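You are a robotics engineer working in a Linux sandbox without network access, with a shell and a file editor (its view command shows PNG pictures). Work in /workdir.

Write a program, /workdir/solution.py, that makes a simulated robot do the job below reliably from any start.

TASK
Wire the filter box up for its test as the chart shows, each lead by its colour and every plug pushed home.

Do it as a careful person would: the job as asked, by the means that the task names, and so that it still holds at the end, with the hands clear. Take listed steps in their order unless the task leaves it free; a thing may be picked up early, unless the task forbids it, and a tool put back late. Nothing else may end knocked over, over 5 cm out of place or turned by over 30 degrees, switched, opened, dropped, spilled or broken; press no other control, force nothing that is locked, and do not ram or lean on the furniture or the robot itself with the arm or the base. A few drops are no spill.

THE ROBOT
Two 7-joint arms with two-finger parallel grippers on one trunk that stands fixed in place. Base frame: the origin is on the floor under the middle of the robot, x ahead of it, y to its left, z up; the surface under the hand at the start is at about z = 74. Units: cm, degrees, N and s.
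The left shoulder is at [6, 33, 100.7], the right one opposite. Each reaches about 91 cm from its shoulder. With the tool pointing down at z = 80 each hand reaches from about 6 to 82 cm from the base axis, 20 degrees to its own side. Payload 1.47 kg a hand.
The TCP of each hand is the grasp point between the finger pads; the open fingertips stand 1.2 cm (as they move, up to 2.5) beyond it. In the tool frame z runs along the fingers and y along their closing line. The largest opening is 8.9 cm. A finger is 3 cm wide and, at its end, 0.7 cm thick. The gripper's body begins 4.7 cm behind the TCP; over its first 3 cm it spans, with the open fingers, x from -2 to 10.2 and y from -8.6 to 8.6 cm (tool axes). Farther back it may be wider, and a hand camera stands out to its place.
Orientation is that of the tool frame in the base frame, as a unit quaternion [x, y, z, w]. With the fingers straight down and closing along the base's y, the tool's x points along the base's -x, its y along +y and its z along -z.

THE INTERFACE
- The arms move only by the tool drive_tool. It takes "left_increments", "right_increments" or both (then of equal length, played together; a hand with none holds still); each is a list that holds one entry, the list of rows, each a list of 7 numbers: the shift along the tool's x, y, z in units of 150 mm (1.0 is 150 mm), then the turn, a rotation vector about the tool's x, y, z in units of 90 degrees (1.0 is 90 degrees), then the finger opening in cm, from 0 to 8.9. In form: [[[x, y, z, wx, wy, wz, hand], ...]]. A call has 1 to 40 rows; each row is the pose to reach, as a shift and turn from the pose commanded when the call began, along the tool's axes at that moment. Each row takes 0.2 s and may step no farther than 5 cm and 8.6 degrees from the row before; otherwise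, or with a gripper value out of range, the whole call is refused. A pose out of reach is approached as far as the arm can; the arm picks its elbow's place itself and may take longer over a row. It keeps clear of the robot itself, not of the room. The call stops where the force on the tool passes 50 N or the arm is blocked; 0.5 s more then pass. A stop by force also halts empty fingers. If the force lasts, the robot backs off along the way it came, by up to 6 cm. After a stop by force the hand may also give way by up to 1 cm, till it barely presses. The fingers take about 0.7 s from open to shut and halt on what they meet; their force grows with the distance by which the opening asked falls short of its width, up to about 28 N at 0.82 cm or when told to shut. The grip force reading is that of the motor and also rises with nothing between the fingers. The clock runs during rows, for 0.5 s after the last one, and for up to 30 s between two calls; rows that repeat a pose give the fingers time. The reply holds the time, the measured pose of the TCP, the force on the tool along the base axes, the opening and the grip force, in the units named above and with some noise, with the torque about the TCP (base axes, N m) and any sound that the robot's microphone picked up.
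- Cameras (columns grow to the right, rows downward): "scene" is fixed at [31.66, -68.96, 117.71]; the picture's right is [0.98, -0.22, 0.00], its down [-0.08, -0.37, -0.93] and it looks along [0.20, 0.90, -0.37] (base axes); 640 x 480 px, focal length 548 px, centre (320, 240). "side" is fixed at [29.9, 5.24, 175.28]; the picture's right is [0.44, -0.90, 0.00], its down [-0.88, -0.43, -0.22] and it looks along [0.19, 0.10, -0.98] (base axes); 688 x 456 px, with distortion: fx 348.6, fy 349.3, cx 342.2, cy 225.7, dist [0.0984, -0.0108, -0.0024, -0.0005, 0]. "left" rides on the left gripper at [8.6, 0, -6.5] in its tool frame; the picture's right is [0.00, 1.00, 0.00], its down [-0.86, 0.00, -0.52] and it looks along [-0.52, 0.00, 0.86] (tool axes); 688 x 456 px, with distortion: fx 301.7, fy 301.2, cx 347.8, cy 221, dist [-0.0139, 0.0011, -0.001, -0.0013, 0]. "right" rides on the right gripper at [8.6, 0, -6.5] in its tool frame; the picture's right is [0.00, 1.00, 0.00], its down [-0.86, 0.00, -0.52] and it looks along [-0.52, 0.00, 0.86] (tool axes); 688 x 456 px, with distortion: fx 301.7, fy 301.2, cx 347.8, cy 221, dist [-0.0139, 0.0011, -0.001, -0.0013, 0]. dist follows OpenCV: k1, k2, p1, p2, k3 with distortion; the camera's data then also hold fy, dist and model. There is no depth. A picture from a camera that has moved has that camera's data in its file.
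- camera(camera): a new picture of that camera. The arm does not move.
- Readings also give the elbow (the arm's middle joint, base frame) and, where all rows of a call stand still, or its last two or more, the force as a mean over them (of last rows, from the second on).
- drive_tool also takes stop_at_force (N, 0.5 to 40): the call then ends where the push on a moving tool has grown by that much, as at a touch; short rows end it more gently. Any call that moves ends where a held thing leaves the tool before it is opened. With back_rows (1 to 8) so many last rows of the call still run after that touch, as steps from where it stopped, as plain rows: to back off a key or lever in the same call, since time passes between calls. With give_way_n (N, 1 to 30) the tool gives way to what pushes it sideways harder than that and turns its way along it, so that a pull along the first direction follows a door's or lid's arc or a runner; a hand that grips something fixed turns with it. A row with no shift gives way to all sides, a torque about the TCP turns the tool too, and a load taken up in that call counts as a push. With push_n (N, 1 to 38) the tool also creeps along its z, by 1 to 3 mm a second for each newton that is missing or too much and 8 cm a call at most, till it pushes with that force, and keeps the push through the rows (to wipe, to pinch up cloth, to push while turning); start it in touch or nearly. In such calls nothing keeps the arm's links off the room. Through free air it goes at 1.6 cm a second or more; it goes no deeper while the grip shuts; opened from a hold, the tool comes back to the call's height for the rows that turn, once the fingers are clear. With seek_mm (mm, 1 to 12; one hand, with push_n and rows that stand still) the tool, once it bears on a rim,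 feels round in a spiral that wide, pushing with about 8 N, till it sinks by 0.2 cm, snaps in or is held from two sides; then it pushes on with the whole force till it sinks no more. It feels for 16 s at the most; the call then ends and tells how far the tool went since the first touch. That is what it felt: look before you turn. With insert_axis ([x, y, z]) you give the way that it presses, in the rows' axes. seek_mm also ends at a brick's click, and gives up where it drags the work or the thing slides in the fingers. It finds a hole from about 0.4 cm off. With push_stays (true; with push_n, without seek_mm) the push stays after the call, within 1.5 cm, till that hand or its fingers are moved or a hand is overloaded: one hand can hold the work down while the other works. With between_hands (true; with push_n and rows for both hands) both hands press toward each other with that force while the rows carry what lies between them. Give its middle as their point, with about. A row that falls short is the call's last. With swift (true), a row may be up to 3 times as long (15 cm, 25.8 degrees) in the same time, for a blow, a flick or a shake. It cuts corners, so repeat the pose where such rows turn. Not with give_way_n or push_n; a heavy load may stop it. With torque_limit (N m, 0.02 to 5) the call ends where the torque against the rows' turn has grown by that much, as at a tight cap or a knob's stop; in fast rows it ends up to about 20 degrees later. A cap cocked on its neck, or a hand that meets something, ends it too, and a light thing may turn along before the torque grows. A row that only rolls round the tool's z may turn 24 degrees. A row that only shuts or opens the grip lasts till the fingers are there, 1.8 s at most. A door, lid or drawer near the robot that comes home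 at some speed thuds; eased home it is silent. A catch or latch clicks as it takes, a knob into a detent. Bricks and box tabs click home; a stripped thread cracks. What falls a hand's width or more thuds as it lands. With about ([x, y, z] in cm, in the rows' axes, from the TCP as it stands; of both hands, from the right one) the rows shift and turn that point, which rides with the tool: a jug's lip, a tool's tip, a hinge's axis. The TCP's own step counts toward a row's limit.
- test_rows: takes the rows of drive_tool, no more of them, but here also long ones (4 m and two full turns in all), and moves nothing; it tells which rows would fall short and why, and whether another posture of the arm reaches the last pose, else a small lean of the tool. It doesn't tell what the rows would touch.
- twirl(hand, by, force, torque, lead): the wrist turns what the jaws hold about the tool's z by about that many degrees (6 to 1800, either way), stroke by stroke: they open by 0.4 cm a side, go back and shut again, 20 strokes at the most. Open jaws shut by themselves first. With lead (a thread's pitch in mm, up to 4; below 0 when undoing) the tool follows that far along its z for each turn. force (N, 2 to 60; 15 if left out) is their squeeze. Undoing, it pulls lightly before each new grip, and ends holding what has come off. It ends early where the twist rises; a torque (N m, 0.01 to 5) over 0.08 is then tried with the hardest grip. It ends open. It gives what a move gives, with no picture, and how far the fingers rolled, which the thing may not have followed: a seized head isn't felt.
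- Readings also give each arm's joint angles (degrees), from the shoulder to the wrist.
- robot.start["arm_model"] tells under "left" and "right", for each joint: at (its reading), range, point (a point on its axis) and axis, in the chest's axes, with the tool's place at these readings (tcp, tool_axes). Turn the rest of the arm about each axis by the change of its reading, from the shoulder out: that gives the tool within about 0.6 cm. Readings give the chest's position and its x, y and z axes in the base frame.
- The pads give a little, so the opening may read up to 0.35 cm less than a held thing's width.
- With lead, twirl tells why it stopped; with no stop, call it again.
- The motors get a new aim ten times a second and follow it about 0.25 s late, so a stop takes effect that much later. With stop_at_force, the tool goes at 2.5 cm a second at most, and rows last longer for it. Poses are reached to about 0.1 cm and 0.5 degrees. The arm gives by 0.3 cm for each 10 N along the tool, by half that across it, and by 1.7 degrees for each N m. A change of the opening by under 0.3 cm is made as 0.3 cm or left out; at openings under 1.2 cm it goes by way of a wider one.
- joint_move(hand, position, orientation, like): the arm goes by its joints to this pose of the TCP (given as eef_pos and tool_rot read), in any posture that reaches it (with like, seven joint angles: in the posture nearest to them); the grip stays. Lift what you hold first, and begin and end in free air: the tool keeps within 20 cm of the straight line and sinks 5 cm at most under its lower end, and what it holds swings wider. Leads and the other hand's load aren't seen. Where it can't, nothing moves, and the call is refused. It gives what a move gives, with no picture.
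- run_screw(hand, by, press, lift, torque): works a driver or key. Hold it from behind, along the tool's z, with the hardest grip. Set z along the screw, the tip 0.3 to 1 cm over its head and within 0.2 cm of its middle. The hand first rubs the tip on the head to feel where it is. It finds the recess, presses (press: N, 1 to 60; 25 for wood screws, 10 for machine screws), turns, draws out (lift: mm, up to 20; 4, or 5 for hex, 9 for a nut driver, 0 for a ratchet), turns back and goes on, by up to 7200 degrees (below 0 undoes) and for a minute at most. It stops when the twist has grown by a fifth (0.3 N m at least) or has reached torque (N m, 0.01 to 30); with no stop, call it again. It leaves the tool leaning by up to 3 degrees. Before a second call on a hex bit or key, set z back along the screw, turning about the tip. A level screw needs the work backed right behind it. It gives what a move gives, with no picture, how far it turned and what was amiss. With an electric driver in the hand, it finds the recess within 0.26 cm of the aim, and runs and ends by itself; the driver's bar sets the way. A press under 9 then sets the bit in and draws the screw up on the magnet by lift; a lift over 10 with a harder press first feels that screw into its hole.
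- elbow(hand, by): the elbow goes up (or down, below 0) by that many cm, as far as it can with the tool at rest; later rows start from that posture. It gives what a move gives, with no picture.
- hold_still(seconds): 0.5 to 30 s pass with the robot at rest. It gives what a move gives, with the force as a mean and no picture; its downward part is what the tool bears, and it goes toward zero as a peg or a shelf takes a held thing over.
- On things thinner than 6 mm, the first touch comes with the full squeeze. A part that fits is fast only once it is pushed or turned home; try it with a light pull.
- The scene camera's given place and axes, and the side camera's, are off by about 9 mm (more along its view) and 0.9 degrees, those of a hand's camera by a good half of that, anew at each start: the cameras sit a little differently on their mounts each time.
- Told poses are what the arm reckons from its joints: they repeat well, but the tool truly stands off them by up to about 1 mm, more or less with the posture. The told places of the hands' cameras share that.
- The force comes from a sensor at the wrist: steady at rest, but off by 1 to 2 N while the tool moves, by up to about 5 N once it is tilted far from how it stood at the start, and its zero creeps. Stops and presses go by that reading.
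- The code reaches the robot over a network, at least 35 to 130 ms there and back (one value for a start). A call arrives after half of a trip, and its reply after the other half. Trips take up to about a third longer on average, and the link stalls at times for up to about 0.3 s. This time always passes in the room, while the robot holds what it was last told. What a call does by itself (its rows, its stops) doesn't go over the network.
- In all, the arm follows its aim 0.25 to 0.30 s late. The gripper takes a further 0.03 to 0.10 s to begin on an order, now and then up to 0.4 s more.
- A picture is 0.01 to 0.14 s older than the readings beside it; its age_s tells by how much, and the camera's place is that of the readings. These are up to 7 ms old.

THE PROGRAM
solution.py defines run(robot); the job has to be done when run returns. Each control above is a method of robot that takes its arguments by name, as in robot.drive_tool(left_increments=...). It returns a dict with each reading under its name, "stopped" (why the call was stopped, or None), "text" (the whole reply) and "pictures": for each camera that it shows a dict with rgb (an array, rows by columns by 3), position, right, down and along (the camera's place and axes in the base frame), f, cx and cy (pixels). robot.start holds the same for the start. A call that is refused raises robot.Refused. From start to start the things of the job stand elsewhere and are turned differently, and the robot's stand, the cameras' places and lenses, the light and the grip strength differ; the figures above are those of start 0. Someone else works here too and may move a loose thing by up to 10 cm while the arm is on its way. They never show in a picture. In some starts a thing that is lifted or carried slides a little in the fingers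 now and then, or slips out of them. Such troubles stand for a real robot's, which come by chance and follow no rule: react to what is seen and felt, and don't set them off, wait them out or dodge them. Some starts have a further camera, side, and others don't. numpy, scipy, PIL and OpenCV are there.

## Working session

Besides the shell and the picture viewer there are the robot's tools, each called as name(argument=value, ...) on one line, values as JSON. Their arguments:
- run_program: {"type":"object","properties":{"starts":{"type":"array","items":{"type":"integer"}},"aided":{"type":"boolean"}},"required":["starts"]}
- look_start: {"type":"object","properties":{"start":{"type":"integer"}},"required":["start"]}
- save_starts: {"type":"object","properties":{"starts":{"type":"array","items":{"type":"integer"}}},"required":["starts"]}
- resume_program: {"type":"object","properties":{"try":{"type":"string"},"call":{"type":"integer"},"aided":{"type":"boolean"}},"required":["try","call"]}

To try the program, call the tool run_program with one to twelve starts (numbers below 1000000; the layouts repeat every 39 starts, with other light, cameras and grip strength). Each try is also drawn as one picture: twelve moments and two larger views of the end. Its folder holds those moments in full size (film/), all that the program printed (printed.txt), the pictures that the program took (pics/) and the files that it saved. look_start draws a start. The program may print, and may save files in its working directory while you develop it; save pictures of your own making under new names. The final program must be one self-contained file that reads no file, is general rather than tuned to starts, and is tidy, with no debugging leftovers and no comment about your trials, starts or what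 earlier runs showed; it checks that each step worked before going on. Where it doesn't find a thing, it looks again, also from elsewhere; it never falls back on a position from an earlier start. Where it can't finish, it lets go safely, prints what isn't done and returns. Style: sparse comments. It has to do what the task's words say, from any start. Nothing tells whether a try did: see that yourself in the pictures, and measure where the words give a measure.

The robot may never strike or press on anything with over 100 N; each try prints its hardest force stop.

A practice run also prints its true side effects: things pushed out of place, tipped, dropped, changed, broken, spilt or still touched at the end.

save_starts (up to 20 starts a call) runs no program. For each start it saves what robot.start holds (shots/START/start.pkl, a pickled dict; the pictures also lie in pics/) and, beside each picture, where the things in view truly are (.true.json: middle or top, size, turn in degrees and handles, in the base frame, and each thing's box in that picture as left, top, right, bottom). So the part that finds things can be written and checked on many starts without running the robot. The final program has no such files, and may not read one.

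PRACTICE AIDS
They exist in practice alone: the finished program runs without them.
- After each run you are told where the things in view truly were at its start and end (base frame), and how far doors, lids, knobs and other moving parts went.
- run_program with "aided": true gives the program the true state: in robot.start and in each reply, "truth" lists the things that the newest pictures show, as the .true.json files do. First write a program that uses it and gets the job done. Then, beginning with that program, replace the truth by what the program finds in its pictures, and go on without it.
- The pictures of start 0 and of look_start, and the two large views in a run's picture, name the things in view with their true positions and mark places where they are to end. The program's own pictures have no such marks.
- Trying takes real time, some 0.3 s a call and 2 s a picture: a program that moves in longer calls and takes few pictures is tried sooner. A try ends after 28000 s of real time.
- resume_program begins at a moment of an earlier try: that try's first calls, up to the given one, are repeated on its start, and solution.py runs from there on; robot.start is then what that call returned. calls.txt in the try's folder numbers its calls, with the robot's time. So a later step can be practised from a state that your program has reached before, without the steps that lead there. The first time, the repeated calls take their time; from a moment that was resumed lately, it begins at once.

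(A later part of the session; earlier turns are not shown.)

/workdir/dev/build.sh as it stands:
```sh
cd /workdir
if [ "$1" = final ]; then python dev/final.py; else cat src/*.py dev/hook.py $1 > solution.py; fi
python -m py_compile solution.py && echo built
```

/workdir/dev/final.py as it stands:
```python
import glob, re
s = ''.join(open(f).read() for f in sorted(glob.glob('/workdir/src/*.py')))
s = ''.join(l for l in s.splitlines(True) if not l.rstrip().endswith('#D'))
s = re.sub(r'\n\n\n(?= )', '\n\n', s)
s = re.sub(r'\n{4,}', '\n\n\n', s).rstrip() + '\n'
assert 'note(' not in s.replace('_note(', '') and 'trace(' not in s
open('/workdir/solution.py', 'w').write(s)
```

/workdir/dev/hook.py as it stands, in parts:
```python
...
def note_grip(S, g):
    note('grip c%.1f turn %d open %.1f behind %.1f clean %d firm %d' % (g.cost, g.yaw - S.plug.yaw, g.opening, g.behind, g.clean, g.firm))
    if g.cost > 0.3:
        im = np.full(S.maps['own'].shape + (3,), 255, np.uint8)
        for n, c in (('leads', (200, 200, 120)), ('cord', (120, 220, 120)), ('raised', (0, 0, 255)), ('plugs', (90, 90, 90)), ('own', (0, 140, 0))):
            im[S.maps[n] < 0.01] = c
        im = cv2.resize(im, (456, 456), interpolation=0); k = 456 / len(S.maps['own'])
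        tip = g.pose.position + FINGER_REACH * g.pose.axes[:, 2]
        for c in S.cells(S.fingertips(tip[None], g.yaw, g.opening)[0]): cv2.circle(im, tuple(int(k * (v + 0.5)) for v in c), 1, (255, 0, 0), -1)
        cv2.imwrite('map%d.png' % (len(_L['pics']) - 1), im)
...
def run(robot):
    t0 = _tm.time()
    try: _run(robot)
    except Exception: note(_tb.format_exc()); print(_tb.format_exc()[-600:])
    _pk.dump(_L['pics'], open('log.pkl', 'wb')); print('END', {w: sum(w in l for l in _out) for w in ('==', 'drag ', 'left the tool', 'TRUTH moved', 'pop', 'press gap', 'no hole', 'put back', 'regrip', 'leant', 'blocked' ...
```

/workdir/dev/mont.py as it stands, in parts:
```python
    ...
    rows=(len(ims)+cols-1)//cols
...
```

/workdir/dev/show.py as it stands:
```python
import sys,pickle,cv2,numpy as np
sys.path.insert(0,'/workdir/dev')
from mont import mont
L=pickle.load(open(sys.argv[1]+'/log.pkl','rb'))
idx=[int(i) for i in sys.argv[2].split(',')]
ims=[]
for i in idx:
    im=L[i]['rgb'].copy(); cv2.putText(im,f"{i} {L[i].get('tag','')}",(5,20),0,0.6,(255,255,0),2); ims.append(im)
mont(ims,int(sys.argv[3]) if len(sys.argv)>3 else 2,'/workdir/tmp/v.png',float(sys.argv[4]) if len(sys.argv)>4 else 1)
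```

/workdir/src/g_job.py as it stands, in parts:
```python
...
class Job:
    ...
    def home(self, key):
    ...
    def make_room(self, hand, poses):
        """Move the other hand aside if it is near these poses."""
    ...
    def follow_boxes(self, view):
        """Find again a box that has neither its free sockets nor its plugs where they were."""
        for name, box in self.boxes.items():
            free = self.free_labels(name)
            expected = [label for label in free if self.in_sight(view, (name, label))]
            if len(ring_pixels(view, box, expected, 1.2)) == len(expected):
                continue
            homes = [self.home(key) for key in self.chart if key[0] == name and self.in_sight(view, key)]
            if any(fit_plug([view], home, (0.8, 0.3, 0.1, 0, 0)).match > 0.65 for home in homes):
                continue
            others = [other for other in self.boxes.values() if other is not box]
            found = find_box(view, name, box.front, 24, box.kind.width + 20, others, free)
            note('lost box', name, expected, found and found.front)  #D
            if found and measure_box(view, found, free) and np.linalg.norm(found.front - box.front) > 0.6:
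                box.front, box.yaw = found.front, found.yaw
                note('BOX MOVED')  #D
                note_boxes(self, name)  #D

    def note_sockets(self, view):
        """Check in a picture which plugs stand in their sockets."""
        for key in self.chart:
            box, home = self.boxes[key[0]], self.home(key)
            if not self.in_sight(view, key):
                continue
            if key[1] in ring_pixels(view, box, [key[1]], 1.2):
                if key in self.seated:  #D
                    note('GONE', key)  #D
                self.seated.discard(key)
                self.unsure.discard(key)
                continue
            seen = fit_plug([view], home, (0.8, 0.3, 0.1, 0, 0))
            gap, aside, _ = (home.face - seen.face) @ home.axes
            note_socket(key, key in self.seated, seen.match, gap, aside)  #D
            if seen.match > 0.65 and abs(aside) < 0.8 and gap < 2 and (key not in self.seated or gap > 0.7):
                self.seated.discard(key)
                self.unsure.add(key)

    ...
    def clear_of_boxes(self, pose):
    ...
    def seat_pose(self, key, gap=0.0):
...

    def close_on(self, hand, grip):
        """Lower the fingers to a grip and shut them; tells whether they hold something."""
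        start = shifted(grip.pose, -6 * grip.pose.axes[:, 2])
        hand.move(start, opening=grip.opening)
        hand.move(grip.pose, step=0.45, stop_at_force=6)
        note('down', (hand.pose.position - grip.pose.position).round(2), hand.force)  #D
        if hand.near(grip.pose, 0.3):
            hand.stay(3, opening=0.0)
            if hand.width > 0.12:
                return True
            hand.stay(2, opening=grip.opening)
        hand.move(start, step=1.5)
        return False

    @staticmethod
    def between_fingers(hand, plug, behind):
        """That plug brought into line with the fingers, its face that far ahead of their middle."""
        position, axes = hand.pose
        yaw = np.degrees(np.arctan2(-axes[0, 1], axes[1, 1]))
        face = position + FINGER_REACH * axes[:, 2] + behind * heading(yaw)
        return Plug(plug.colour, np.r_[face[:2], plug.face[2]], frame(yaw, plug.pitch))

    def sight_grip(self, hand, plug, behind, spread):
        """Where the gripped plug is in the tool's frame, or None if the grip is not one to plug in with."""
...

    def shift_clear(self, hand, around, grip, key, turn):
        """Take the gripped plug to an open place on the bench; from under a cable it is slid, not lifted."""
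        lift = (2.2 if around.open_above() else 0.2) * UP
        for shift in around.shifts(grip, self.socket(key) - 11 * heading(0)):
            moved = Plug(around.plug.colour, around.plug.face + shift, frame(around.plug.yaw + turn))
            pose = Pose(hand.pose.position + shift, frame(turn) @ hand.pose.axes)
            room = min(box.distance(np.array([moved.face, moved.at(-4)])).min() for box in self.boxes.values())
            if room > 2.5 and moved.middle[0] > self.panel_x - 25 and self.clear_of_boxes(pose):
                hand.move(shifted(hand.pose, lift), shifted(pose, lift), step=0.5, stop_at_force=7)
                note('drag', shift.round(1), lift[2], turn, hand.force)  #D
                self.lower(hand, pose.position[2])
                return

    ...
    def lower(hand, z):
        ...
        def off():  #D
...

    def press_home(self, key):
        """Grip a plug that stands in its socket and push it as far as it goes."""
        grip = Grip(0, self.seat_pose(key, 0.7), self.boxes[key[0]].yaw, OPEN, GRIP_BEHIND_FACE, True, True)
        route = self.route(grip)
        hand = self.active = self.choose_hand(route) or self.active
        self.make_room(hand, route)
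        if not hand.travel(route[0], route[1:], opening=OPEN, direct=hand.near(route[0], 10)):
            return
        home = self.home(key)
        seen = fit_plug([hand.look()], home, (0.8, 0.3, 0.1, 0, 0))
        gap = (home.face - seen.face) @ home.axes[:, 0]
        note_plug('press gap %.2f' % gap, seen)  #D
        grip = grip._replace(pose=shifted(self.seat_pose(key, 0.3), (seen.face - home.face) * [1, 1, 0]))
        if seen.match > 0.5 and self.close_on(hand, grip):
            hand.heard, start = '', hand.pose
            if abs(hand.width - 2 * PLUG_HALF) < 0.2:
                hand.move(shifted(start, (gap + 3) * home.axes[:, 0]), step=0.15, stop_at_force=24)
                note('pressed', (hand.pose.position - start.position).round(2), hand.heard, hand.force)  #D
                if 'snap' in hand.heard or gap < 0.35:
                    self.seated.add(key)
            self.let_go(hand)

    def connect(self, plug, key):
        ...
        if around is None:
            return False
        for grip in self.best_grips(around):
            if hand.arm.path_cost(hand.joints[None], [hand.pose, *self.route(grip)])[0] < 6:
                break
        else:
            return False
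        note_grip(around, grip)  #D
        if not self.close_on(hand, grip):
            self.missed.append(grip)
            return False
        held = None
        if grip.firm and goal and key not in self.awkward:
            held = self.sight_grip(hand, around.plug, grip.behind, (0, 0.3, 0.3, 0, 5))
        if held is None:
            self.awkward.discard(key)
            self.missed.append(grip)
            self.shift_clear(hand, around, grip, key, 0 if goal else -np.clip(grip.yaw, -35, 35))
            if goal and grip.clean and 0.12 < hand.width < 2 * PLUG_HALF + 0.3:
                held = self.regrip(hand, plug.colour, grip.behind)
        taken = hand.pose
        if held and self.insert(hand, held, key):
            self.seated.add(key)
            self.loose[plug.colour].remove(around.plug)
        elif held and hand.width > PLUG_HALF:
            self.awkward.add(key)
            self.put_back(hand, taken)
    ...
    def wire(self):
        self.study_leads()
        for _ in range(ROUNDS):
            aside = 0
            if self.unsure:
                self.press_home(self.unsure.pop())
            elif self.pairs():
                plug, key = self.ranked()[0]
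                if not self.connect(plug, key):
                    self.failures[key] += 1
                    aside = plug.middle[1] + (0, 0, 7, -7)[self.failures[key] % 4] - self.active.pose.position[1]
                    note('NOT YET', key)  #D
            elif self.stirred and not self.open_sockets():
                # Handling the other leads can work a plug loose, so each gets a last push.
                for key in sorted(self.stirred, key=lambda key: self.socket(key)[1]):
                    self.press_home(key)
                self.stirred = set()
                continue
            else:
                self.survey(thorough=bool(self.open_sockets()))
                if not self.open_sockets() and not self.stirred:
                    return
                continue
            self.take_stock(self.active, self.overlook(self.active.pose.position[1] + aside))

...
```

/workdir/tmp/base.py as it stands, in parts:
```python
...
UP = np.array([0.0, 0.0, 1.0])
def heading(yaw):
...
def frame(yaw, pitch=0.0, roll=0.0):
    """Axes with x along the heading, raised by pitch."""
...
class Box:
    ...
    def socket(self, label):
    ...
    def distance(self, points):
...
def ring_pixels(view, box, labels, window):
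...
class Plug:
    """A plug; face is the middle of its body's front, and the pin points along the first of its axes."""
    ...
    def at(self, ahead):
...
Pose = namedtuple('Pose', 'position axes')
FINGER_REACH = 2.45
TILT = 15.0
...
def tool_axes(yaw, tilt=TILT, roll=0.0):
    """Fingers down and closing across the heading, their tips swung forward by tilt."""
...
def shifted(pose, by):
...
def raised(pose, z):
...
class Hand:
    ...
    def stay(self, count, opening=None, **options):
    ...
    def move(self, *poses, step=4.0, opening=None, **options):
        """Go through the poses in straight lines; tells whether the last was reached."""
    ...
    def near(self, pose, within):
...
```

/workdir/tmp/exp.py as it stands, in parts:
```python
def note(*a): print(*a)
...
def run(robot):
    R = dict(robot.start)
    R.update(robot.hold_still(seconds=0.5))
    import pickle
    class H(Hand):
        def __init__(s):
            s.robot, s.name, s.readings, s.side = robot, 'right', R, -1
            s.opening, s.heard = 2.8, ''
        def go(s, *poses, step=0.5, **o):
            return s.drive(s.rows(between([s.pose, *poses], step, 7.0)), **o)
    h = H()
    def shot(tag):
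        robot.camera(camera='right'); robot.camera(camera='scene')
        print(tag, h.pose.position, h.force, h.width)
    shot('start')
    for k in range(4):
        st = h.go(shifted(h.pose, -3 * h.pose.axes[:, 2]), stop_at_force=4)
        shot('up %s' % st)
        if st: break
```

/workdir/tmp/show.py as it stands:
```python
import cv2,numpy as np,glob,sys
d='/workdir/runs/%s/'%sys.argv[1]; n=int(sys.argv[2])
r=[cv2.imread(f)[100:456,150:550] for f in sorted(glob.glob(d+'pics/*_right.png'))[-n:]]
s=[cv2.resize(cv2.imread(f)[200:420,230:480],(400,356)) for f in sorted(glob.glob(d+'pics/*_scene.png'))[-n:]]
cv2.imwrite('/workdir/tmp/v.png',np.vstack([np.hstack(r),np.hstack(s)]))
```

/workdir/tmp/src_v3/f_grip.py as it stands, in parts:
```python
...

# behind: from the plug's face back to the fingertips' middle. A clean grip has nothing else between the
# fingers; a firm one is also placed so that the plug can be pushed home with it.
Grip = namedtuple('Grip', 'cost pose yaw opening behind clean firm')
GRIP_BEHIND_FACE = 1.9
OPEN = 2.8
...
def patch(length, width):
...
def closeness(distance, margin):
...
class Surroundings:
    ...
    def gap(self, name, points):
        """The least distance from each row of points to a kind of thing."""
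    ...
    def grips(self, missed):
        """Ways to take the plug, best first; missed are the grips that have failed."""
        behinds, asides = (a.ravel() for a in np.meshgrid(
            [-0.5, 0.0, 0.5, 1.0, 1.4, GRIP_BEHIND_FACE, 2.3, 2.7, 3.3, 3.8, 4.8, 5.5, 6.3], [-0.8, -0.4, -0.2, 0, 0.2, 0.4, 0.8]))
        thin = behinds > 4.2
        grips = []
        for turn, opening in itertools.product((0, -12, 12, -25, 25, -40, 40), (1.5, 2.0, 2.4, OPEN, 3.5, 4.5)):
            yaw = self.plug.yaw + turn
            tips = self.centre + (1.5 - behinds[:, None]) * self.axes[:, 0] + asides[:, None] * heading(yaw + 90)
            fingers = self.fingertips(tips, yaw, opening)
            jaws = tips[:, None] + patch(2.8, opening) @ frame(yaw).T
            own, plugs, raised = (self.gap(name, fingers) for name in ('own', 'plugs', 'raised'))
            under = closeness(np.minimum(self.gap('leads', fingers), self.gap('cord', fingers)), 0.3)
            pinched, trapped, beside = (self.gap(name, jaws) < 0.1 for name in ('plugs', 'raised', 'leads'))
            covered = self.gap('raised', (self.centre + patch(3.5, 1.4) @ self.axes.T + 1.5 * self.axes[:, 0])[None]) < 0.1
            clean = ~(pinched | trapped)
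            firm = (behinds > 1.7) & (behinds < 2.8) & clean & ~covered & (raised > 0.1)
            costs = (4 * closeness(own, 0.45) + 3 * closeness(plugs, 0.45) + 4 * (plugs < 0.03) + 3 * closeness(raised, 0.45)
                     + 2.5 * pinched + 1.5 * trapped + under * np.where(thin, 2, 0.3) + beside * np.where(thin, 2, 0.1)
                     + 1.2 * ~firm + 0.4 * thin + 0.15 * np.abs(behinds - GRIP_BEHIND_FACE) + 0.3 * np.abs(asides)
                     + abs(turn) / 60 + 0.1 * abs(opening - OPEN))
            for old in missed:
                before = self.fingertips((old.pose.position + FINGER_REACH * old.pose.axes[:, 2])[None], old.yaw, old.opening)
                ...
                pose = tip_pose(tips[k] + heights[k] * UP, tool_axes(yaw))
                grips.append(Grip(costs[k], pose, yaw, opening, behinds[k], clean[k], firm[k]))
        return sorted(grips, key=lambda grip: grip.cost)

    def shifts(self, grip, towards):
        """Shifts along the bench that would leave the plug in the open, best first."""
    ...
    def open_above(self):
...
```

View /workdir/tmp/v.png

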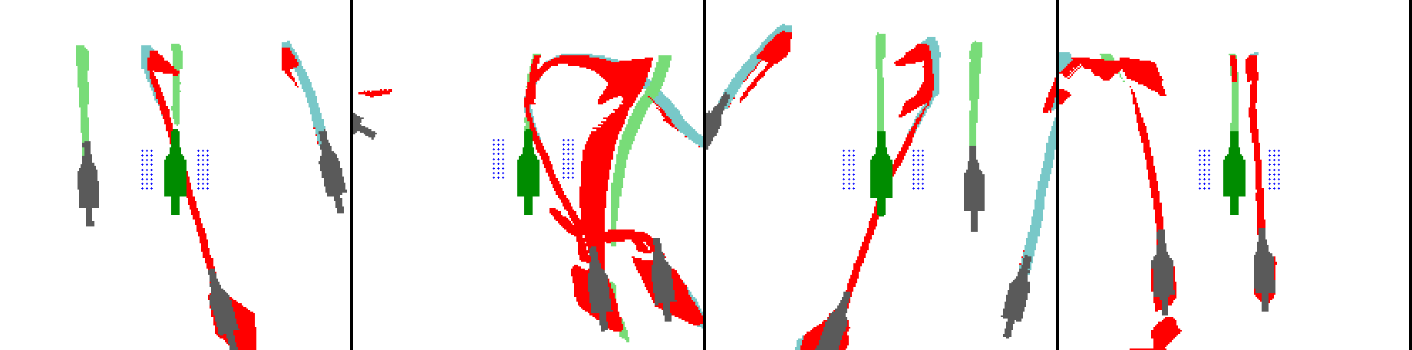

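```bash
cd /workdir; python - <<'E'
p='src/f_grip.py'; s=open(p).read()
s=s.replace("""# behind: from the plug's face back to the fingertips' middle. A clean grip has nothing else between the
# fingers; a firm one is also placed so that the plug can be pushed home with it.
Grip = namedtuple('Grip', 'cost pose yaw opening behind clean firm')
""","""# behind: from the plug's face back to the fingertips' middle. A screened grip has a hanging lead in its way;
# with a firm one, the plug can be lifted and pushed home.
Grip = namedtuple('Grip', 'cost pose yaw opening behind screened firm')
""")
s=s.replace("""            pinched, trapped, beside = (self.gap(name, jaws) < 0.1 for name in ('plugs', 'raised', 'leads'))
            covered = self.gap('raised', (self.centre + patch(3.5, 1.4) @ self.axes.T + 1.5 * self.axes[:, 0])[None]) < 0.1
            clean = ~(pinched | trapped)
            firm = (behinds > 1.7) & (behinds < 2.8) & clean & ~covered & (raised > 0.1)
            costs = (4 * closeness(own, 0.45) + 3 * closeness(plugs, 0.45) + 4 * (plugs < 0.03) + 3 * closeness(raised, 0.45)
                     + 2.5 * pinched + 1.5 * trapped + under""","""            pinched, straddled, beside = (self.gap(name, jaws) < 0.1 for name in ('plugs', 'raised', 'leads'))
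            screened = straddled | (raised < 0.15)
            firm = (behinds > 1.7) & (behinds < 2.8) & ~pinched & ~screened & ~covered
            costs = (4 * closeness(own, 0.45) + 3 * closeness(plugs, 0.45) + 4 * (plugs < 0.03) + 2.5 * pinched
                     + np.where(screened, 1.2, 3 * closeness(raised, 0.45)) + under""")
s=s.replace("""        thin = behinds > 4.2
""","""        thin = behinds > 4.2
        covered = self.gap('raised', (self.centre + patch(3.5, 1.4) @ self.axes.T + 1.5 * self.axes[:, 0])[None]) < 0.1
""")
s=s.replace("behinds[k], clean[k], firm[k]))","behinds[k], screened[k], firm[k]))")
open(p,'w').write(s)

p='src/g_job.py'; s=open(p).read()
old=s[s.index("    def close_on(self, hand, grip):"):s.index("    @staticmethod\n    def between_fingers")]
new='''    def close_on(self, hand, grip, side=None):
        """Lower the fingers to a grip and shut them; tells whether they hold something."""
        back = -6 * grip.pose.axes[:, 2]
        if grip.screened and side is not None:
            # Coming shut from the side, the fingers push the lead away; between them it would catch on a pad.
            level = max(self.bench + 2.0 + FINGER_REACH * np.cos(np.radians(TILT)), grip.pose.position[2] + 1)
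            hand.move(shifted(raised(side, level), back), opening=0.0)
            hand.move(raised(side, level), raised(grip.pose, level), step=0.45, stop_at_force=6)
            note('part', (hand.pose.position - grip.pose.position).round(2), hand.force)  #D
            hand.stay(2, opening=grip.opening)
        else:
            hand.move(shifted(grip.pose, back), opening=grip.opening)
        hand.move(grip.pose, step=0.45, stop_at_force=6)
        note('down', (hand.pose.position - grip.pose.position).round(2), hand.force)  #D
        if hand.near(grip.pose, 0.3):
            hand.stay(3, opening=0.0)
            if hand.width > 0.12:
                return True
            hand.stay(2, opening=grip.opening)
        hand.move(shifted(hand.pose, back), step=1.5)
        return False

'''
s=s.replace(old,new)
old=s[s.index("    def shift_clear(self"):s.index("    @staticmethod\n    def lower")]
new='''    def open_place(self, around, grip, key, turn):
        """The tool's pose with the plug shifted to an open place on the bench."""
        for shift in around.shifts(grip, self.socket(key) - 11 * heading(0)):
            moved = Plug(around.plug.colour, around.plug.face + shift, frame(around.plug.yaw + turn))
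            pose = Pose(grip.pose.position + shift, frame(turn) @ grip.pose.axes)
            room = min(box.distance(np.array([moved.face, moved.at(-4)])).min() for box in self.boxes.values())
            if room > 2.5 and moved.middle[0] > self.panel_x - 25 and self.clear_of_boxes(pose):
                return pose
        return grip.pose

    def shift_to(self, hand, around, pose):
        """From under a lead the gripped plug is slid, not lifted."""
        lift = (2.2 if around.open_above() else 0.2) * UP
        start = hand.pose  #D
        hand.move(shifted(hand.pose, lift), shifted(pose, lift), step=0.5, stop_at_force=7)
        note('drag', (hand.pose.position - start.position).round(1), lift[2], hand.force)  #D
        self.lower(hand, pose.position[2])

'''
s=s.replace(old,new)
s=s.replace("""        if not self.close_on(hand, grip):
            self.missed.append(grip)
""","""        place = self.open_place(around, grip, key, 0 if goal else -np.clip(grip.yaw, -35, 35))
        if not self.close_on(hand, grip, place):
            self.missed.append(grip)
""")
s=s.replace("""            self.shift_clear(hand, around, grip, key, 0 if goal else -np.clip(grip.yaw, -35, 35))
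            if goal and grip.clean and 0.12""","""            self.shift_to(hand, around, place)
            if goal and 0.12""")
s=s.replace("OPEN, GRIP_BEHIND_FACE, True, True)","OPEN, GRIP_BEHIND_FACE, False, True)")
s=s.replace("if grip.screened and side is not None:","if grip.screened:")
open(p,'w').write(s)
p='dev/hook.py'; s=open(p).read()
s=s.replace("clean %d firm","screened %d firm").replace("g.clean","g.screened").replace("'drag ', ","'drag ', 'part ', 'caught', ")
open(p,'w').write(s)
E
sed -n '/def grips/,/def shifts/p' src/f_grip.py; sed -n '/def connect/,/def wire/p' src/g_job.py
python - <<'E'
s=open('/workdir/tmp/exp.py').read()
i=s.index("    shot('start')")
s=s[:i]+'''    h.go(shifted(h.pose, -6.5 * h.pose.axes[:, 2]), step=2)
    low = h.pose
    st = h.go(raised(low, 96), stop_at_force=4)
    shot('up %s' % st)
    print('at', h.pose.position)
    h.opening = 8.9
    h.go(shifted(h.pose, -2 * UP), step=1)
    shot('open')
    top = h.pose
    for roll in (50, -50):
        h.go(Pose(top.position, tool_axes(0, 5, roll)), step=2)
        shot('roll')
    h.go(top, step=2)
    st = h.go(raised(low, 96), stop_at_force=4)
    shot('up %s' % st)
'''
open('/workdir/tmp/exp3.py','w').write(s)
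E
cat tmp/base.py tmp/exp3.py > solution.py
```

```text
    def grips(self, missed):
        """Ways to take the plug, best first; missed are the grips that have failed."""
        behinds, asides = (a.ravel() for a in np.meshgrid(
            [-0.5, 0.0, 0.5, 1.0, 1.4, GRIP_BEHIND_FACE, 2.3, 2.7, 3.3, 3.8, 4.8, 5.5, 6.3], [-0.8, -0.4, -0.2, 0, 0.2, 0.4, 0.8]))
        thin = behinds > 4.2
        covered = self.gap('raised', (self.centre + patch(3.5, 1.4) @ self.axes.T + 1.5 * self.axes[:, 0])[None]) < 0.1
        grips = []
        for turn, opening in itertools.product((0, -12, 12, -25, 25, -40, 40), (1.5, 2.0, 2.4, OPEN, 3.5, 4.5)):
            yaw = self.plug.yaw + turn
            tips = self.centre + (1.5 - behinds[:, None]) * self.axes[:, 0] + asides[:, None] * heading(yaw + 90)
            fingers = self.fingertips(tips, yaw, opening)
            jaws = tips[:, None] + patch(2.8, opening) @ frame(yaw).T
            own, plugs, raised = (self.gap(name, fingers) for name in ('own', 'plugs', 'raised'))
            under = closeness(np.minimum(self.gap('leads', fingers), self.gap('cord', fingers)), 0.3)
            pinched, straddled, beside = (self.gap(name, jaws) < 0.1 for name in ('plugs', 'raised', 'leads'))
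            screened = straddled | (raised < 0.15)
            firm = (behinds > 1.7) & (behinds < 2.8) & ~pinched & ~screened & ~covered
            costs = (4 * closeness(own, 0.45) + 3 * closeness(plugs, 0.45) + 4 * (plugs < 0.03) + 2.5 * pinched
                     + np.where(screened, 1.2, 3 * closeness(raised, 0.45)) + under * np.where(thin, 2, 0.3) + beside * np.where(thin, 2, 0.1)
                     + 1.2 * ~firm + 0.4 * thin + 0.15 * np.abs(behinds - GRIP_BEHIND_FACE) + 0.3 * np.abs(asides)
                     + abs(turn) / 60 + 0.1 * abs(opening - OPEN))
            for old in missed:
                before = self.fingertips((old.pose.position + FINGER_REACH * old.pose.axes[:, 2])[None], old.yaw, old.opening)
                costs += 2 * np.exp(-np.mean(np.sum((fingers - before)[..., :2] ** 2, -1), 1) / 0.6)
            heights = np.where(thin, 0.52, np.where(beside | (under > 0), 0.87, 0.62))
            heights = np.maximum(heights, self.plug.middle[2] - self.bench - 0.3)
            for k in np.flatnonzero((own > 0.1) & (np.abs(asides) < opening / 2 - 0.5)):
                pose = tip_pose(tips[k] + heights[k] * UP, tool_axes(yaw))
                grips.append(Grip(costs[k], pose, yaw, opening, behinds[k], screened[k], firm[k]))
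        return sorted(grips, key=lambda grip: grip.cost)

    def shifts(self, grip, towards):
    def connect(self, plug, key):
        """One try at a plug: into its socket or, if it lies badly, out into the open."""
        grips = self.best_grips(self.surroundings(plug, []))
        choices = ((self.choose_hand(self.route(grip, goal)), grip, goal) for goal in (key, None) for grip in grips[:4])
        hand, grip, goal = next((choice for choice in choices if choice[0]), (None, None, None))
        if hand is None:
            return False
        self.active, self.stirred = hand, set(self.seated)
        note('==', key, plug.colour, plug.face.round(1), round(plug.yaw), hand.name, goal)  #D
        around = self.inspect(hand, plug, self.route(grip, goal))
        if around is None:
            return False
        for grip in self.best_grips(around):
            if hand.arm.path_cost(hand.joints[None], [hand.pose, *self.route(grip)])[0] < 6:
                break
        else:
            return False
        note_grip(around, grip)  #D
        place = self.open_place(around, grip, key, 0 if goal else -np.clip(grip.yaw, -35, 35))
        if not self.close_on(hand, grip, place):
            self.missed.append(grip)
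            return False
        held = None
        if grip.firm and goal and key not in self.awkward:
            held = self.sight_grip(hand, around.plug, grip.behind, (0, 0.3, 0.3, 0, 5))
        if held is None:
            self.awkward.discard(key)
            self.missed.append(grip)
            self.shift_to(hand, around, place)
            if goal and 0.12 < hand.width < 2 * PLUG_HALF + 0.3:
                held = self.regrip(hand, plug.colour, grip.behind)
        taken = hand.pose
        if held and self.insert(hand, held, key):
            self.seated.add(key)
            self.loose[plug.colour].remove(around.plug)
        elif held and hand.width > PLUG_HALF:
            self.awkward.add(key)
            self.put_back(hand, taken)
        self.let_go(hand)
        return key in self.seated

    def wire(self):
```

resume_program(try="019_start402", call=95)

```text
start 402: the program ran to its end; ended at 156 s after 18 calls; force stops 0; side effects: none; picture: runs/022_start402/film.png
truly, at the start (base frame, cm): red lead middle [41.0, 15.0, 74.3]; red plug middle [53.5, 16.9, 74.7], turned -98.0 degrees; red plug middle [52.5, 9.7, 74.7], turned -98.0 degrees; yellow lead middle [43.2, -4.1, 74.3]; yellow plug middle [55.6, -0.7, 74.7], turned -91.0 degrees; yellow plug middle [55.5, -7.9, 74.7], turned -91.0 degrees; green lead middle [43.4, -19.6, 74.3]; green plug middle [54.5, -13.1, 74.7], turned -75.0 degrees; green plug middle [56.3, -20.1, 74.7], turned -81.0 degrees; blue lead middle [41.3, -26.5, 74.4]; blue plug middle [54.1, -27.8, 74.7], turned -106.0 degrees; blue plug middle [52.1, -32.2, 74.7], turned -102.0 degrees; power unit middle [68.0, 16.5, 78.2], turned -90.0 degrees
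truly, at the end (base frame, cm): red lead middle [41.0, 15.0, 74.3]; red plug middle [53.5, 16.9, 74.7], turned -98.0 degrees; red plug middle [52.5, 9.7, 74.7], turned -98.0 degrees; yellow lead middle [43.2, -4.1, 74.3]; yellow plug middle [55.6, -0.7, 74.7], turned -91.0 degrees; yellow plug middle [55.5, -7.9, 74.7], turned -91.0 degrees; green lead middle [42.7, -21.5, 74.3]; green plug middle [54.5, -13.1, 74.7], turned -75.0 degrees; green plug middle [55.1, -27.9, 74.7], turned -93.0 degrees; blue lead middle [48.8, -28.5, 76.8]; blue plug middle [60.8, -19.7, 78.2], turned -89.0 degrees; blue plug middle [59.5, -36.0, 78.2], turned -94.0 degrees; signal generator middle [66.4, -33.5, 78.7], turned -94.0 degrees; oscilloscope middle [67.6, -14.0, 80.7], turned -90.0 degrees; power unit middle [68.0, 16.5, 78.2], turned -90.0 degrees; filter box middle [68.0, 4.0, 77.7], turned -90.0 degrees
up stopped in row 20 (right hand): the force on the tool changed by as much as was asked; the commanded pose now lies on the row's line, as far along as the tool got [ 52.05 -28.35  92.35] [ 0.8  1.2 -2.9] 2.76
at [ 52.05 -28.35  92.35]
open [ 52.06 -28.34  90.4 ] [ 0.8  1.4 -1.4] 8.83
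roll [ 52.07 -28.31  90.41] [ 0.5  0.7 -0.1] 8.88
roll [ 52.1  -28.47  90.52] [-0.4 -1.4  0. ] 8.88
up None [ 52.   -28.39  96.06] [ 0.2  0.2 -0.1] 8.88
```

```bash
cd /workdir; sed -i 's/\[200:420,230:480\]/[130:420,200:520]/' tmp/show.py; python tmp/show.py 022_start402 5; python -c "
import cv2; a=cv2.imread('/workdir/tmp/v.png'); cv2.imwrite('/workdir/tmp/v.png',cv2.resize(a,None,fx=0.75,fy=0.75,interpolation=cv2.INTER_AREA))"
```

```text
(no output)
```

View /workdir/tmp/v.png

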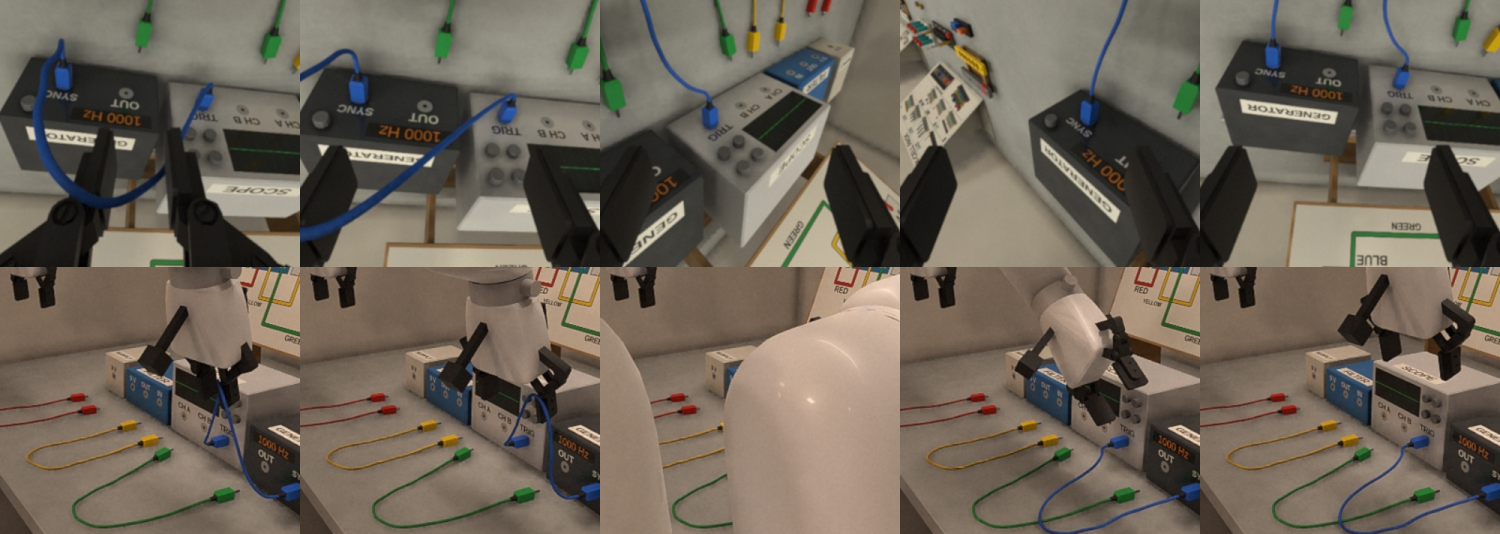

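```bash
cd /workdir; python - <<'E'
p='src/g_job.py'; s=open(p).read()
s=s.replace('''    def press_home(self, key):''','''    def rise(self, hand):
        """Lift the hand from among the leads; one that has caught on a finger pad is tipped off."""
        for _ in range(2):
            if hand.move(raised(hand.pose, hand.high), step=0.5, stop_at_force=4) or not hand.readings['stopped']:
                return
            note('caught', hand.pose.position, hand.force)  #D
            slack = raised(shifted(hand.pose, -2 * UP), self.bench + 14)
            self.make_room(hand, [shifted(slack, aside * heading(90)) for aside in (-14, 14)])
            hand.move(slack, *(Pose(slack.position, tool_axes(0, 5, roll)) for roll in (48, -48, 0)),
                      opening=8.9, stop_at_force=10)

    def press_home(self, key):''')
s=s.replace("""                    note('NOT YET', key)  #D
""","""                    note('NOT YET', key)  #D
                self.rise(self.active)
""")
open(p,'w').write(s)
E
bash dev/build.sh; grep -n -B6 -A12 "lost box" runs/019_start397/notes.txt | cut -c1-170; grep -n -A3 "swing" runs/019_start394/notes.txt | cut -c1-200; grep -n "TRUTH moved" runs/019_start393/notes.txt
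```

```text
built
48-[126|26] shut w1.40 [-1.81  0.05  3.02] [ 46.6  -20.9   74.73] y4 p-1.9 m0.88 err [-0.3  -0.06  0.03] 0 tilt 90
49-[133|26] carry True [ 0.1  0.1 -0.2] 1.4
50-[133|27] held [-0.02 -0.02 -0.06] [ 51.97 -23.4   78.23] y0 p0.6 m0.84 err [-0.23 -0.1   0.13] 0 tilt 92
51-[133|27] hole -0.35 -0.13 score 0.95
52-[138|27] mouth True 0.31 [-1.09  0.04  0.01] [-2.7  0.5  0.8]
53-[141|27] push 1.53 [ 0.13  0.06 -0.01] [ 0.5  2.1 -1. ] heard: snap
54:[146|28] lost box scope ['CH A', 'CH B'] [56.69 -9.34 78.28]
55-[146|28] BOX MOVED
56-[146|28] box scope [56.69 -9.39 78.28] 0.9 err [-0.36 -0.39] 0.9
57-[146|28] sock ('generator', 'OUT') True m0.89 gap 0.06 aside 0.07
58-[146|28] loose r(47,13,-18) r(49,20,-17) y(48,3,-28) y(45,-3,-27) g(46,-8,6) b(41,-33,-65)
59-[146|28] rank [(('generator', 'SYNC'), 0.0, 0.16), (('scope', 'CH A'), 0.02, 0.21), (('filter', '9V'), 0.0, 0.26)]
60-[146|28] hands [(110.3, 'left'), (0.1, 'right')]
61-[146|28] == ('generator', 'SYNC') blue [ 41.3 -32.7  74.8] -65 right ('generator', 'SYNC')
62-[151|29] loose r(47,13,-18) r(49,20,-17) y(48,3,-28) y(45,-3,-27) g(46,-8,6) b(41,-33,-66)
63-[151|29] hover [ 41.22 -32.63  74.78] y-66 p0.0 m0.91 err [-0.03 -0.15  0.08] 0 tilt 90
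64-[151|29] grip c0.0 turn 0 open 2.8 behind 1.9 clean 1 firm 1
65-[156|29] down [0.06 0.09 0.03] [ 0.2  0.  -0.1]
66-[157|30] shut w1.40 [-1.83  0.01  2.95] [ 41.29 -32.53  74.71] y-66 p-2.3 m0.86 err [-0.09 -0.04  0.01] 0 tilt 90
76:[176|32] swing [13.58, 40.39, 128.51] 39.302444938164285 [ -73.7   19.7   97.6  124.4  -22.5   60.5 -159. ]
77-[178|32]   > l left hand out of reach, approached as far as the arm can: row 1
78-[178|32] swung [10.79, 33.9, 130.11] 1 1
79-[187|32] solid [46.33  9.56 74.64] y-52 p-4.5 m0.87 err [ 0.02 -0.02 -0.06] 0 tilt 90
155:[356|52] TRUTH moved signal generator [0.5 0.  0. ] -91.0 -93.0
```

```bash
cd /workdir; cat src/c_box.py
```

```text
# ---------------------------------------------------------------- boxes and chart

class Box:
    """An instrument; front is the middle of its panel at socket height, yaw the way a plug goes in."""

    def __init__(self, name, front, yaw):
        self.name, self.kind, self.front, self.yaw = name, KINDS[name], np.array(front, float), yaw

    def socket(self, label):
        return self.front + self.kind.sockets[label] * heading(self.yaw + 90)

    def corners(self, margin=0.0):
        half = self.kind.width / 2 + margin
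        return block(self.front, frame(self.yaw), (-margin, BOX_DEPTH + margin), (-half, half),
                     (-SOCKET_HEIGHT, self.kind.height - SOCKET_HEIGHT + margin))

    def distance(self, points):
        half = np.array([BOX_DEPTH, self.kind.width, self.kind.height]) / 2
        local = (points - self.front) @ frame(self.yaw) - [half[0], 0, half[2] - SOCKET_HEIGHT]
        return np.linalg.norm(np.maximum(np.abs(local) - half, 0), axis=-1)


def find_rings(view, kind, centre, yaw, width, height, step=0.05, radius=1.05, least=0.6):
    """Socket rings in a window of a panel's plane, as (score, pixel), best first."""
    r = np.linalg.norm(grid(np.zeros(3), heading(0), UP, 2 * radius, 2 * radius, step), axis=-1)
    blur = max(0.06, 1.2 / view.scale(centre))
    panel, ring, hole = kind.shades
    template = (hole + (ring - hole) * np.clip((r - 0.25) / blur / 2 + 0.5, 0, 1)
                + (panel - ring) * np.clip((r - RING_RADIUS) / blur / 2 + 0.5, 0, 1))
    points = grid(centre, heading(yaw + 90), UP, width + 2 * radius, height + 2 * radius, step)
    image = view.sample(view.rgb[..., 0].copy(), points)
    score = cv2.matchTemplate(image, template.astype(np.float32), cv2.TM_CCOEFF_NORMED)
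    peaks = (score == cv2.dilate(score, np.ones((9, 9), np.uint8))) & (score > least)
    found, half = [], len(template) // 2
    for j, i in np.argwhere(peaks[1:-1, 1:-1]) + 1:
        point = points[j + half, i + half] + step * (peak_offset(*score[j, i - 1:i + 2]) * heading(yaw + 90)
                                                     + peak_offset(*score[j - 1:j + 2, i]) * UP)
        if view.shows(point, 12) and image[j:j + 2 * half, i:i + 2 * half].std() > 2:
            found.append((float(score[j, i]), view.project(point)))
    return sorted(found, key=lambda ring: -ring[0])


def rings_in_area(view, kind, centre, depth, width):
    """Rings anywhere in a patch of the level of the sockets, as (score, point), best first."""
    found = []
    for ahead in np.arange(-depth / 2, depth / 2 + 1, 3.0):
        middle = centre + ahead * heading(0)
        for score, pixel in find_rings(view, kind, middle, 0, width, 5.0, step=0.1):
            point = view.hit(pixel, centre[2])
            if abs(point[0] - middle[0]) < 2.2:
                found.append((score, point))
    kept = []
    for score, point in sorted(found, key=lambda ring: -ring[0]):
        if all(np.linalg.norm(point - other) > 1.0 for _, other in kept):
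            kept.append((score, point))
    return kept[:30]


def find_box(view, name, centre, depth, width, others, labels=None):
    """The box whose row of free sockets, all unless labels are given, shows best in the area, or None."""
    kind = KINDS[name]
    rings = [(score, point) for score, point in rings_in_area(view, kind, centre, depth, width)
             if all(box.distance(point + 2 * heading(0)) > 1.5 for box in others)]
    offsets = [kind.sockets[label] for label in labels or kind.sockets]
    if len(offsets) == 1:
        return next((Box(name, point - offsets[0] * heading(90), 0.0) for score, point in rings if score > 0.75), None)
    best, best_score = None, 0.72
    span = offsets[0] - offsets[-1]
    for (_, left), (_, right) in itertools.permutations(rings, 2):
        yaw = np.degrees(np.arctan2(right[0] - left[0], left[1] - right[1]))
        if abs(np.linalg.norm(left - right) / span - 1) > 0.1 or abs(yaw) > 30:
            continue
        places = [right + (left - right) * (offset - offsets[-1]) / span for offset in offsets]
        score = np.mean([max((s for s, p in rings if np.linalg.norm(p - place) < 0.6), default=0)
                         for place in places])
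        if score > best_score:
            best, best_score = Box(name, right - (left - right) * offsets[-1] / span, yaw), score
    return best


def ring_pixels(view, box, labels, window):
    pixels = {}
    for label in labels:
        found = find_rings(view, box.kind, box.socket(label), box.yaw, window, window, least=0.75)
        if found:
            pixels[label] = found[0][1]
    return pixels


def edge_strength(view, box, front, yaw, reach=0.3):
    """Sharpness of the panel's lower and upper edge, summed, for each height off their expected place."""
    strengths = []
    for height in (-SOCKET_HEIGHT, box.kind.height - SOCKET_HEIGHT):
        points = grid(front + height * UP, 4 * heading(yaw + 90), UP, (box.kind.width - 1) / 4, 2 * reach, 0.04)
        image = view.sample(view.rgb, points)
        slope = (image[2:] - image[:-2]) * view.shows(points).all(0)[None, :, None]
        strengths.append(np.abs(slope.mean(1)).sum(-1))
    return strengths


def panel_yaw(view, box, point, offset, span):
    """Yaw of the panel through a socket at that offset, from its lower and upper edge."""
    yaws = box.yaw + np.arange(-span, span + 0.1, 0.75)
    scores = np.array([sum(s.max() for s in edge_strength(view, box, point - offset * heading(yaw + 90), yaw))
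                       for yaw in yaws])
    weights = np.maximum(scores - 0.85 * scores.max(), 0) * (np.abs(yaws - yaws[scores.argmax()]) < 4)
    return float(yaws @ weights / weights.sum()) if weights.any() else box.yaw


def measure_box(view, box, labels, window=3.0):
    """Update a box from those of its free sockets that show near their last place; returns their labels."""
    points = {label: view.hit(pixel, box.front[2]) for label, pixel in ring_pixels(view, box, labels, window).items()}
    if not points:
        return []
    offsets = np.array([box.kind.sockets[label] for label in points])
    seen = np.array(list(points.values()))
    if len(seen) > 1:
        side = (offsets - offsets.mean()) @ seen / np.sum((offsets - offsets.mean()) ** 2)
        if abs(np.linalg.norm(side) - 1) > 0.05:
            return []
        box.yaw = np.degrees(np.arctan2(-side[0], side[1]))
    else:
        box.yaw = panel_yaw(view, box, seen[0], offsets[0], 21)
    box.front = seen.mean(0) - offsets.mean() * heading(box.yaw + 90)
    return list(points)


def calibrate(sightings, boxes, mounts):
    """Fit camera mounts, box poses and the height of the sockets to (hand, view, box, label, pixel) sightings."""
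    hands, names = list(mounts), list(boxes)
    start = np.r_[np.ravel([mounts[hand] for hand in hands]),
                  np.ravel([[*boxes[name].front[:2], boxes[name].yaw] for name in names]), boxes[names[0]].front[2]]

    def errors(x):
        for k, hand in enumerate(hands):
            mounts[hand] = x[6 * k:6 * k + 6].copy()
        for k, name in enumerate(names):
            pose = x[6 * len(hands) + 3 * k:][:3]
            boxes[name].front, boxes[name].yaw = np.array([pose[0], pose[1], x[-1]]), pose[2]
        for hand, view in {(s[0], s[1]) for s in sightings}:
            view.remount(mounts[hand])
        misses = [view.project(boxes[name].socket(label)) - pixel for _, view, name, label, pixel in sightings]
        return np.r_[np.ravel(misses), 0.4 * x[:6 * len(hands)], 0.01 * (x - start)]

    best = least_squares(errors, start, loss='soft_l1', f_scale=0.4, max_nfev=40).x
    return np.linalg.norm(errors(best)[:2 * len(sightings)].reshape(-1, 2), axis=1)


def read_chart(view, boxes):
    """Which two sockets each colour joins. The chart draws the sockets in a row, spaced as they stand."""
    sockets = sorted((box.socket(label)[1], (name, label)) for name, box in boxes.items() for label in box.kind.sockets)
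    masks = {colour: np.pad(view.mask(colour) > 0.5, ((0, 0), (1, 1))).astype(int) for colour in HUES}
    count, votes = 2 * len(HUES), Counter()
    for row in range(len(view.rgb)):
        lines = sorted(((a + b - 1) / 2, colour) for colour, mask in masks.items()
                       for a, b in np.flatnonzero(np.diff(mask[row])).reshape(-1, 2) if 1 < b - a < 12)
        for first in range(len(lines) - count + 1):
            columns, colours = zip(*lines[first:first + count])
            if set(Counter(colours).values()) != {2}:
                continue
            rays = view.ray([(column, row) for column in columns])
            drawn = rays[:, 1] / rays[:, 0]
            order = np.argsort(drawn)
            fits = []
            for used in itertools.combinations(sockets, count):
                stand = [y for y, _ in used]
                miss = np.polyval(np.polyfit(drawn[order], stand, 1), drawn[order]) - stand
                fits.append((np.sqrt(np.mean(miss ** 2)), [name for _, name in used]))
            fits.sort()
            if fits[0][0] < min(1.3, 0.8 * fits[1][0]) and np.all(rays[:, 2] / rays[:, 0] > -0.8):
                votes[tuple(zip(fits[0][1], np.array(colours)[order].tolist()))] += 1
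    ranked = votes.most_common(2) + [(None, 0)] * 2
    return dict(ranked[0][0]) if ranked[0][1] >= max(4, 3 * ranked[1][1]) else None
```

```bash
cd /workdir; python - <<'E'
p='src/g_job.py'; s=open(p).read()
s=s.replace("ring_pixels(view, box, expected, 1.2)","ring_pixels(view, box, expected, 2.0)")
s=s.replace("np.linalg.norm(found.front - box.front) > 0.6:","np.linalg.norm(found.front - box.front) > 1.0:")
s=s.replace("ring_pixels(view, box, [key[1]], 1.2)","ring_pixels(view, box, [key[1]], 2.0)")
s=s.replace("""        grip = grip._replace(pose=shifted(self.seat_pose(key, 0.3)""","""        if seen.match < 0.5 or gap > 0.7:
            self.seated.discard(key)
        grip = grip._replace(pose=shifted(self.seat_pose(key, 0.3)""")
open(p,'w').write(s)
E
bash dev/build.sh; python -c "import solution"; grep -h " cal " runs/019_start397/notes.txt | cut -c1-200; grep -h "hover" runs/019_start397/notes.txt | cut -c1-100
```

```text
built
[32|12] cal 72 [0.19 0.4  1.02] {'left': array([ 0.26, -0.4 ,  0.11,  0.21,  0.44, -0.26]), 'right': array([ 0.17, -0.03, -0.32, -0.41, -0.37, -0.28])} 74.08177770893631 [143.06 136.24 117.62] [149.2 
[60|18] hover [ 44.85 -22.53  74.78] y-28 p0.0 m0.92 err [0.15 0.14 0.08] 0 tilt 89
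[93|22] hover [ 47.98 -14.69  74.78] y12 p0.0 m0.93 err [ 0.19 -0.08  0.08] 0 tilt 90
[151|29] hover [ 41.22 -32.63  74.78] y-66 p0.0 m0.91 err [-0.03 -0.15  0.08] 0 tilt 90
[183|33] hover [45.11 -2.84 74.78] y-28 p0.0 m0.91 err [-0.01 -0.09  0.08] 0 tilt 90
[229|38] hover [47.24 12.69 74.78] y-18 p0.0 m0.93 err [0.09 0.05 0.08] 0 tilt 90
[265|42] hover [49.53 19.62 74.78] y-15 p0.0 m0.93 err [0.08 0.03 0.08] 0 tilt 90
[305|46] hover [49.95  5.1  74.78] y11 p0.0 m0.93 err [0.08 0.04 0.08] 0 tilt 90
[344|50] hover [46.2  -7.27 74.78] y41 p0.0 m0.90 err [-0.11 -0.12  0.08] 0 tilt 90
```

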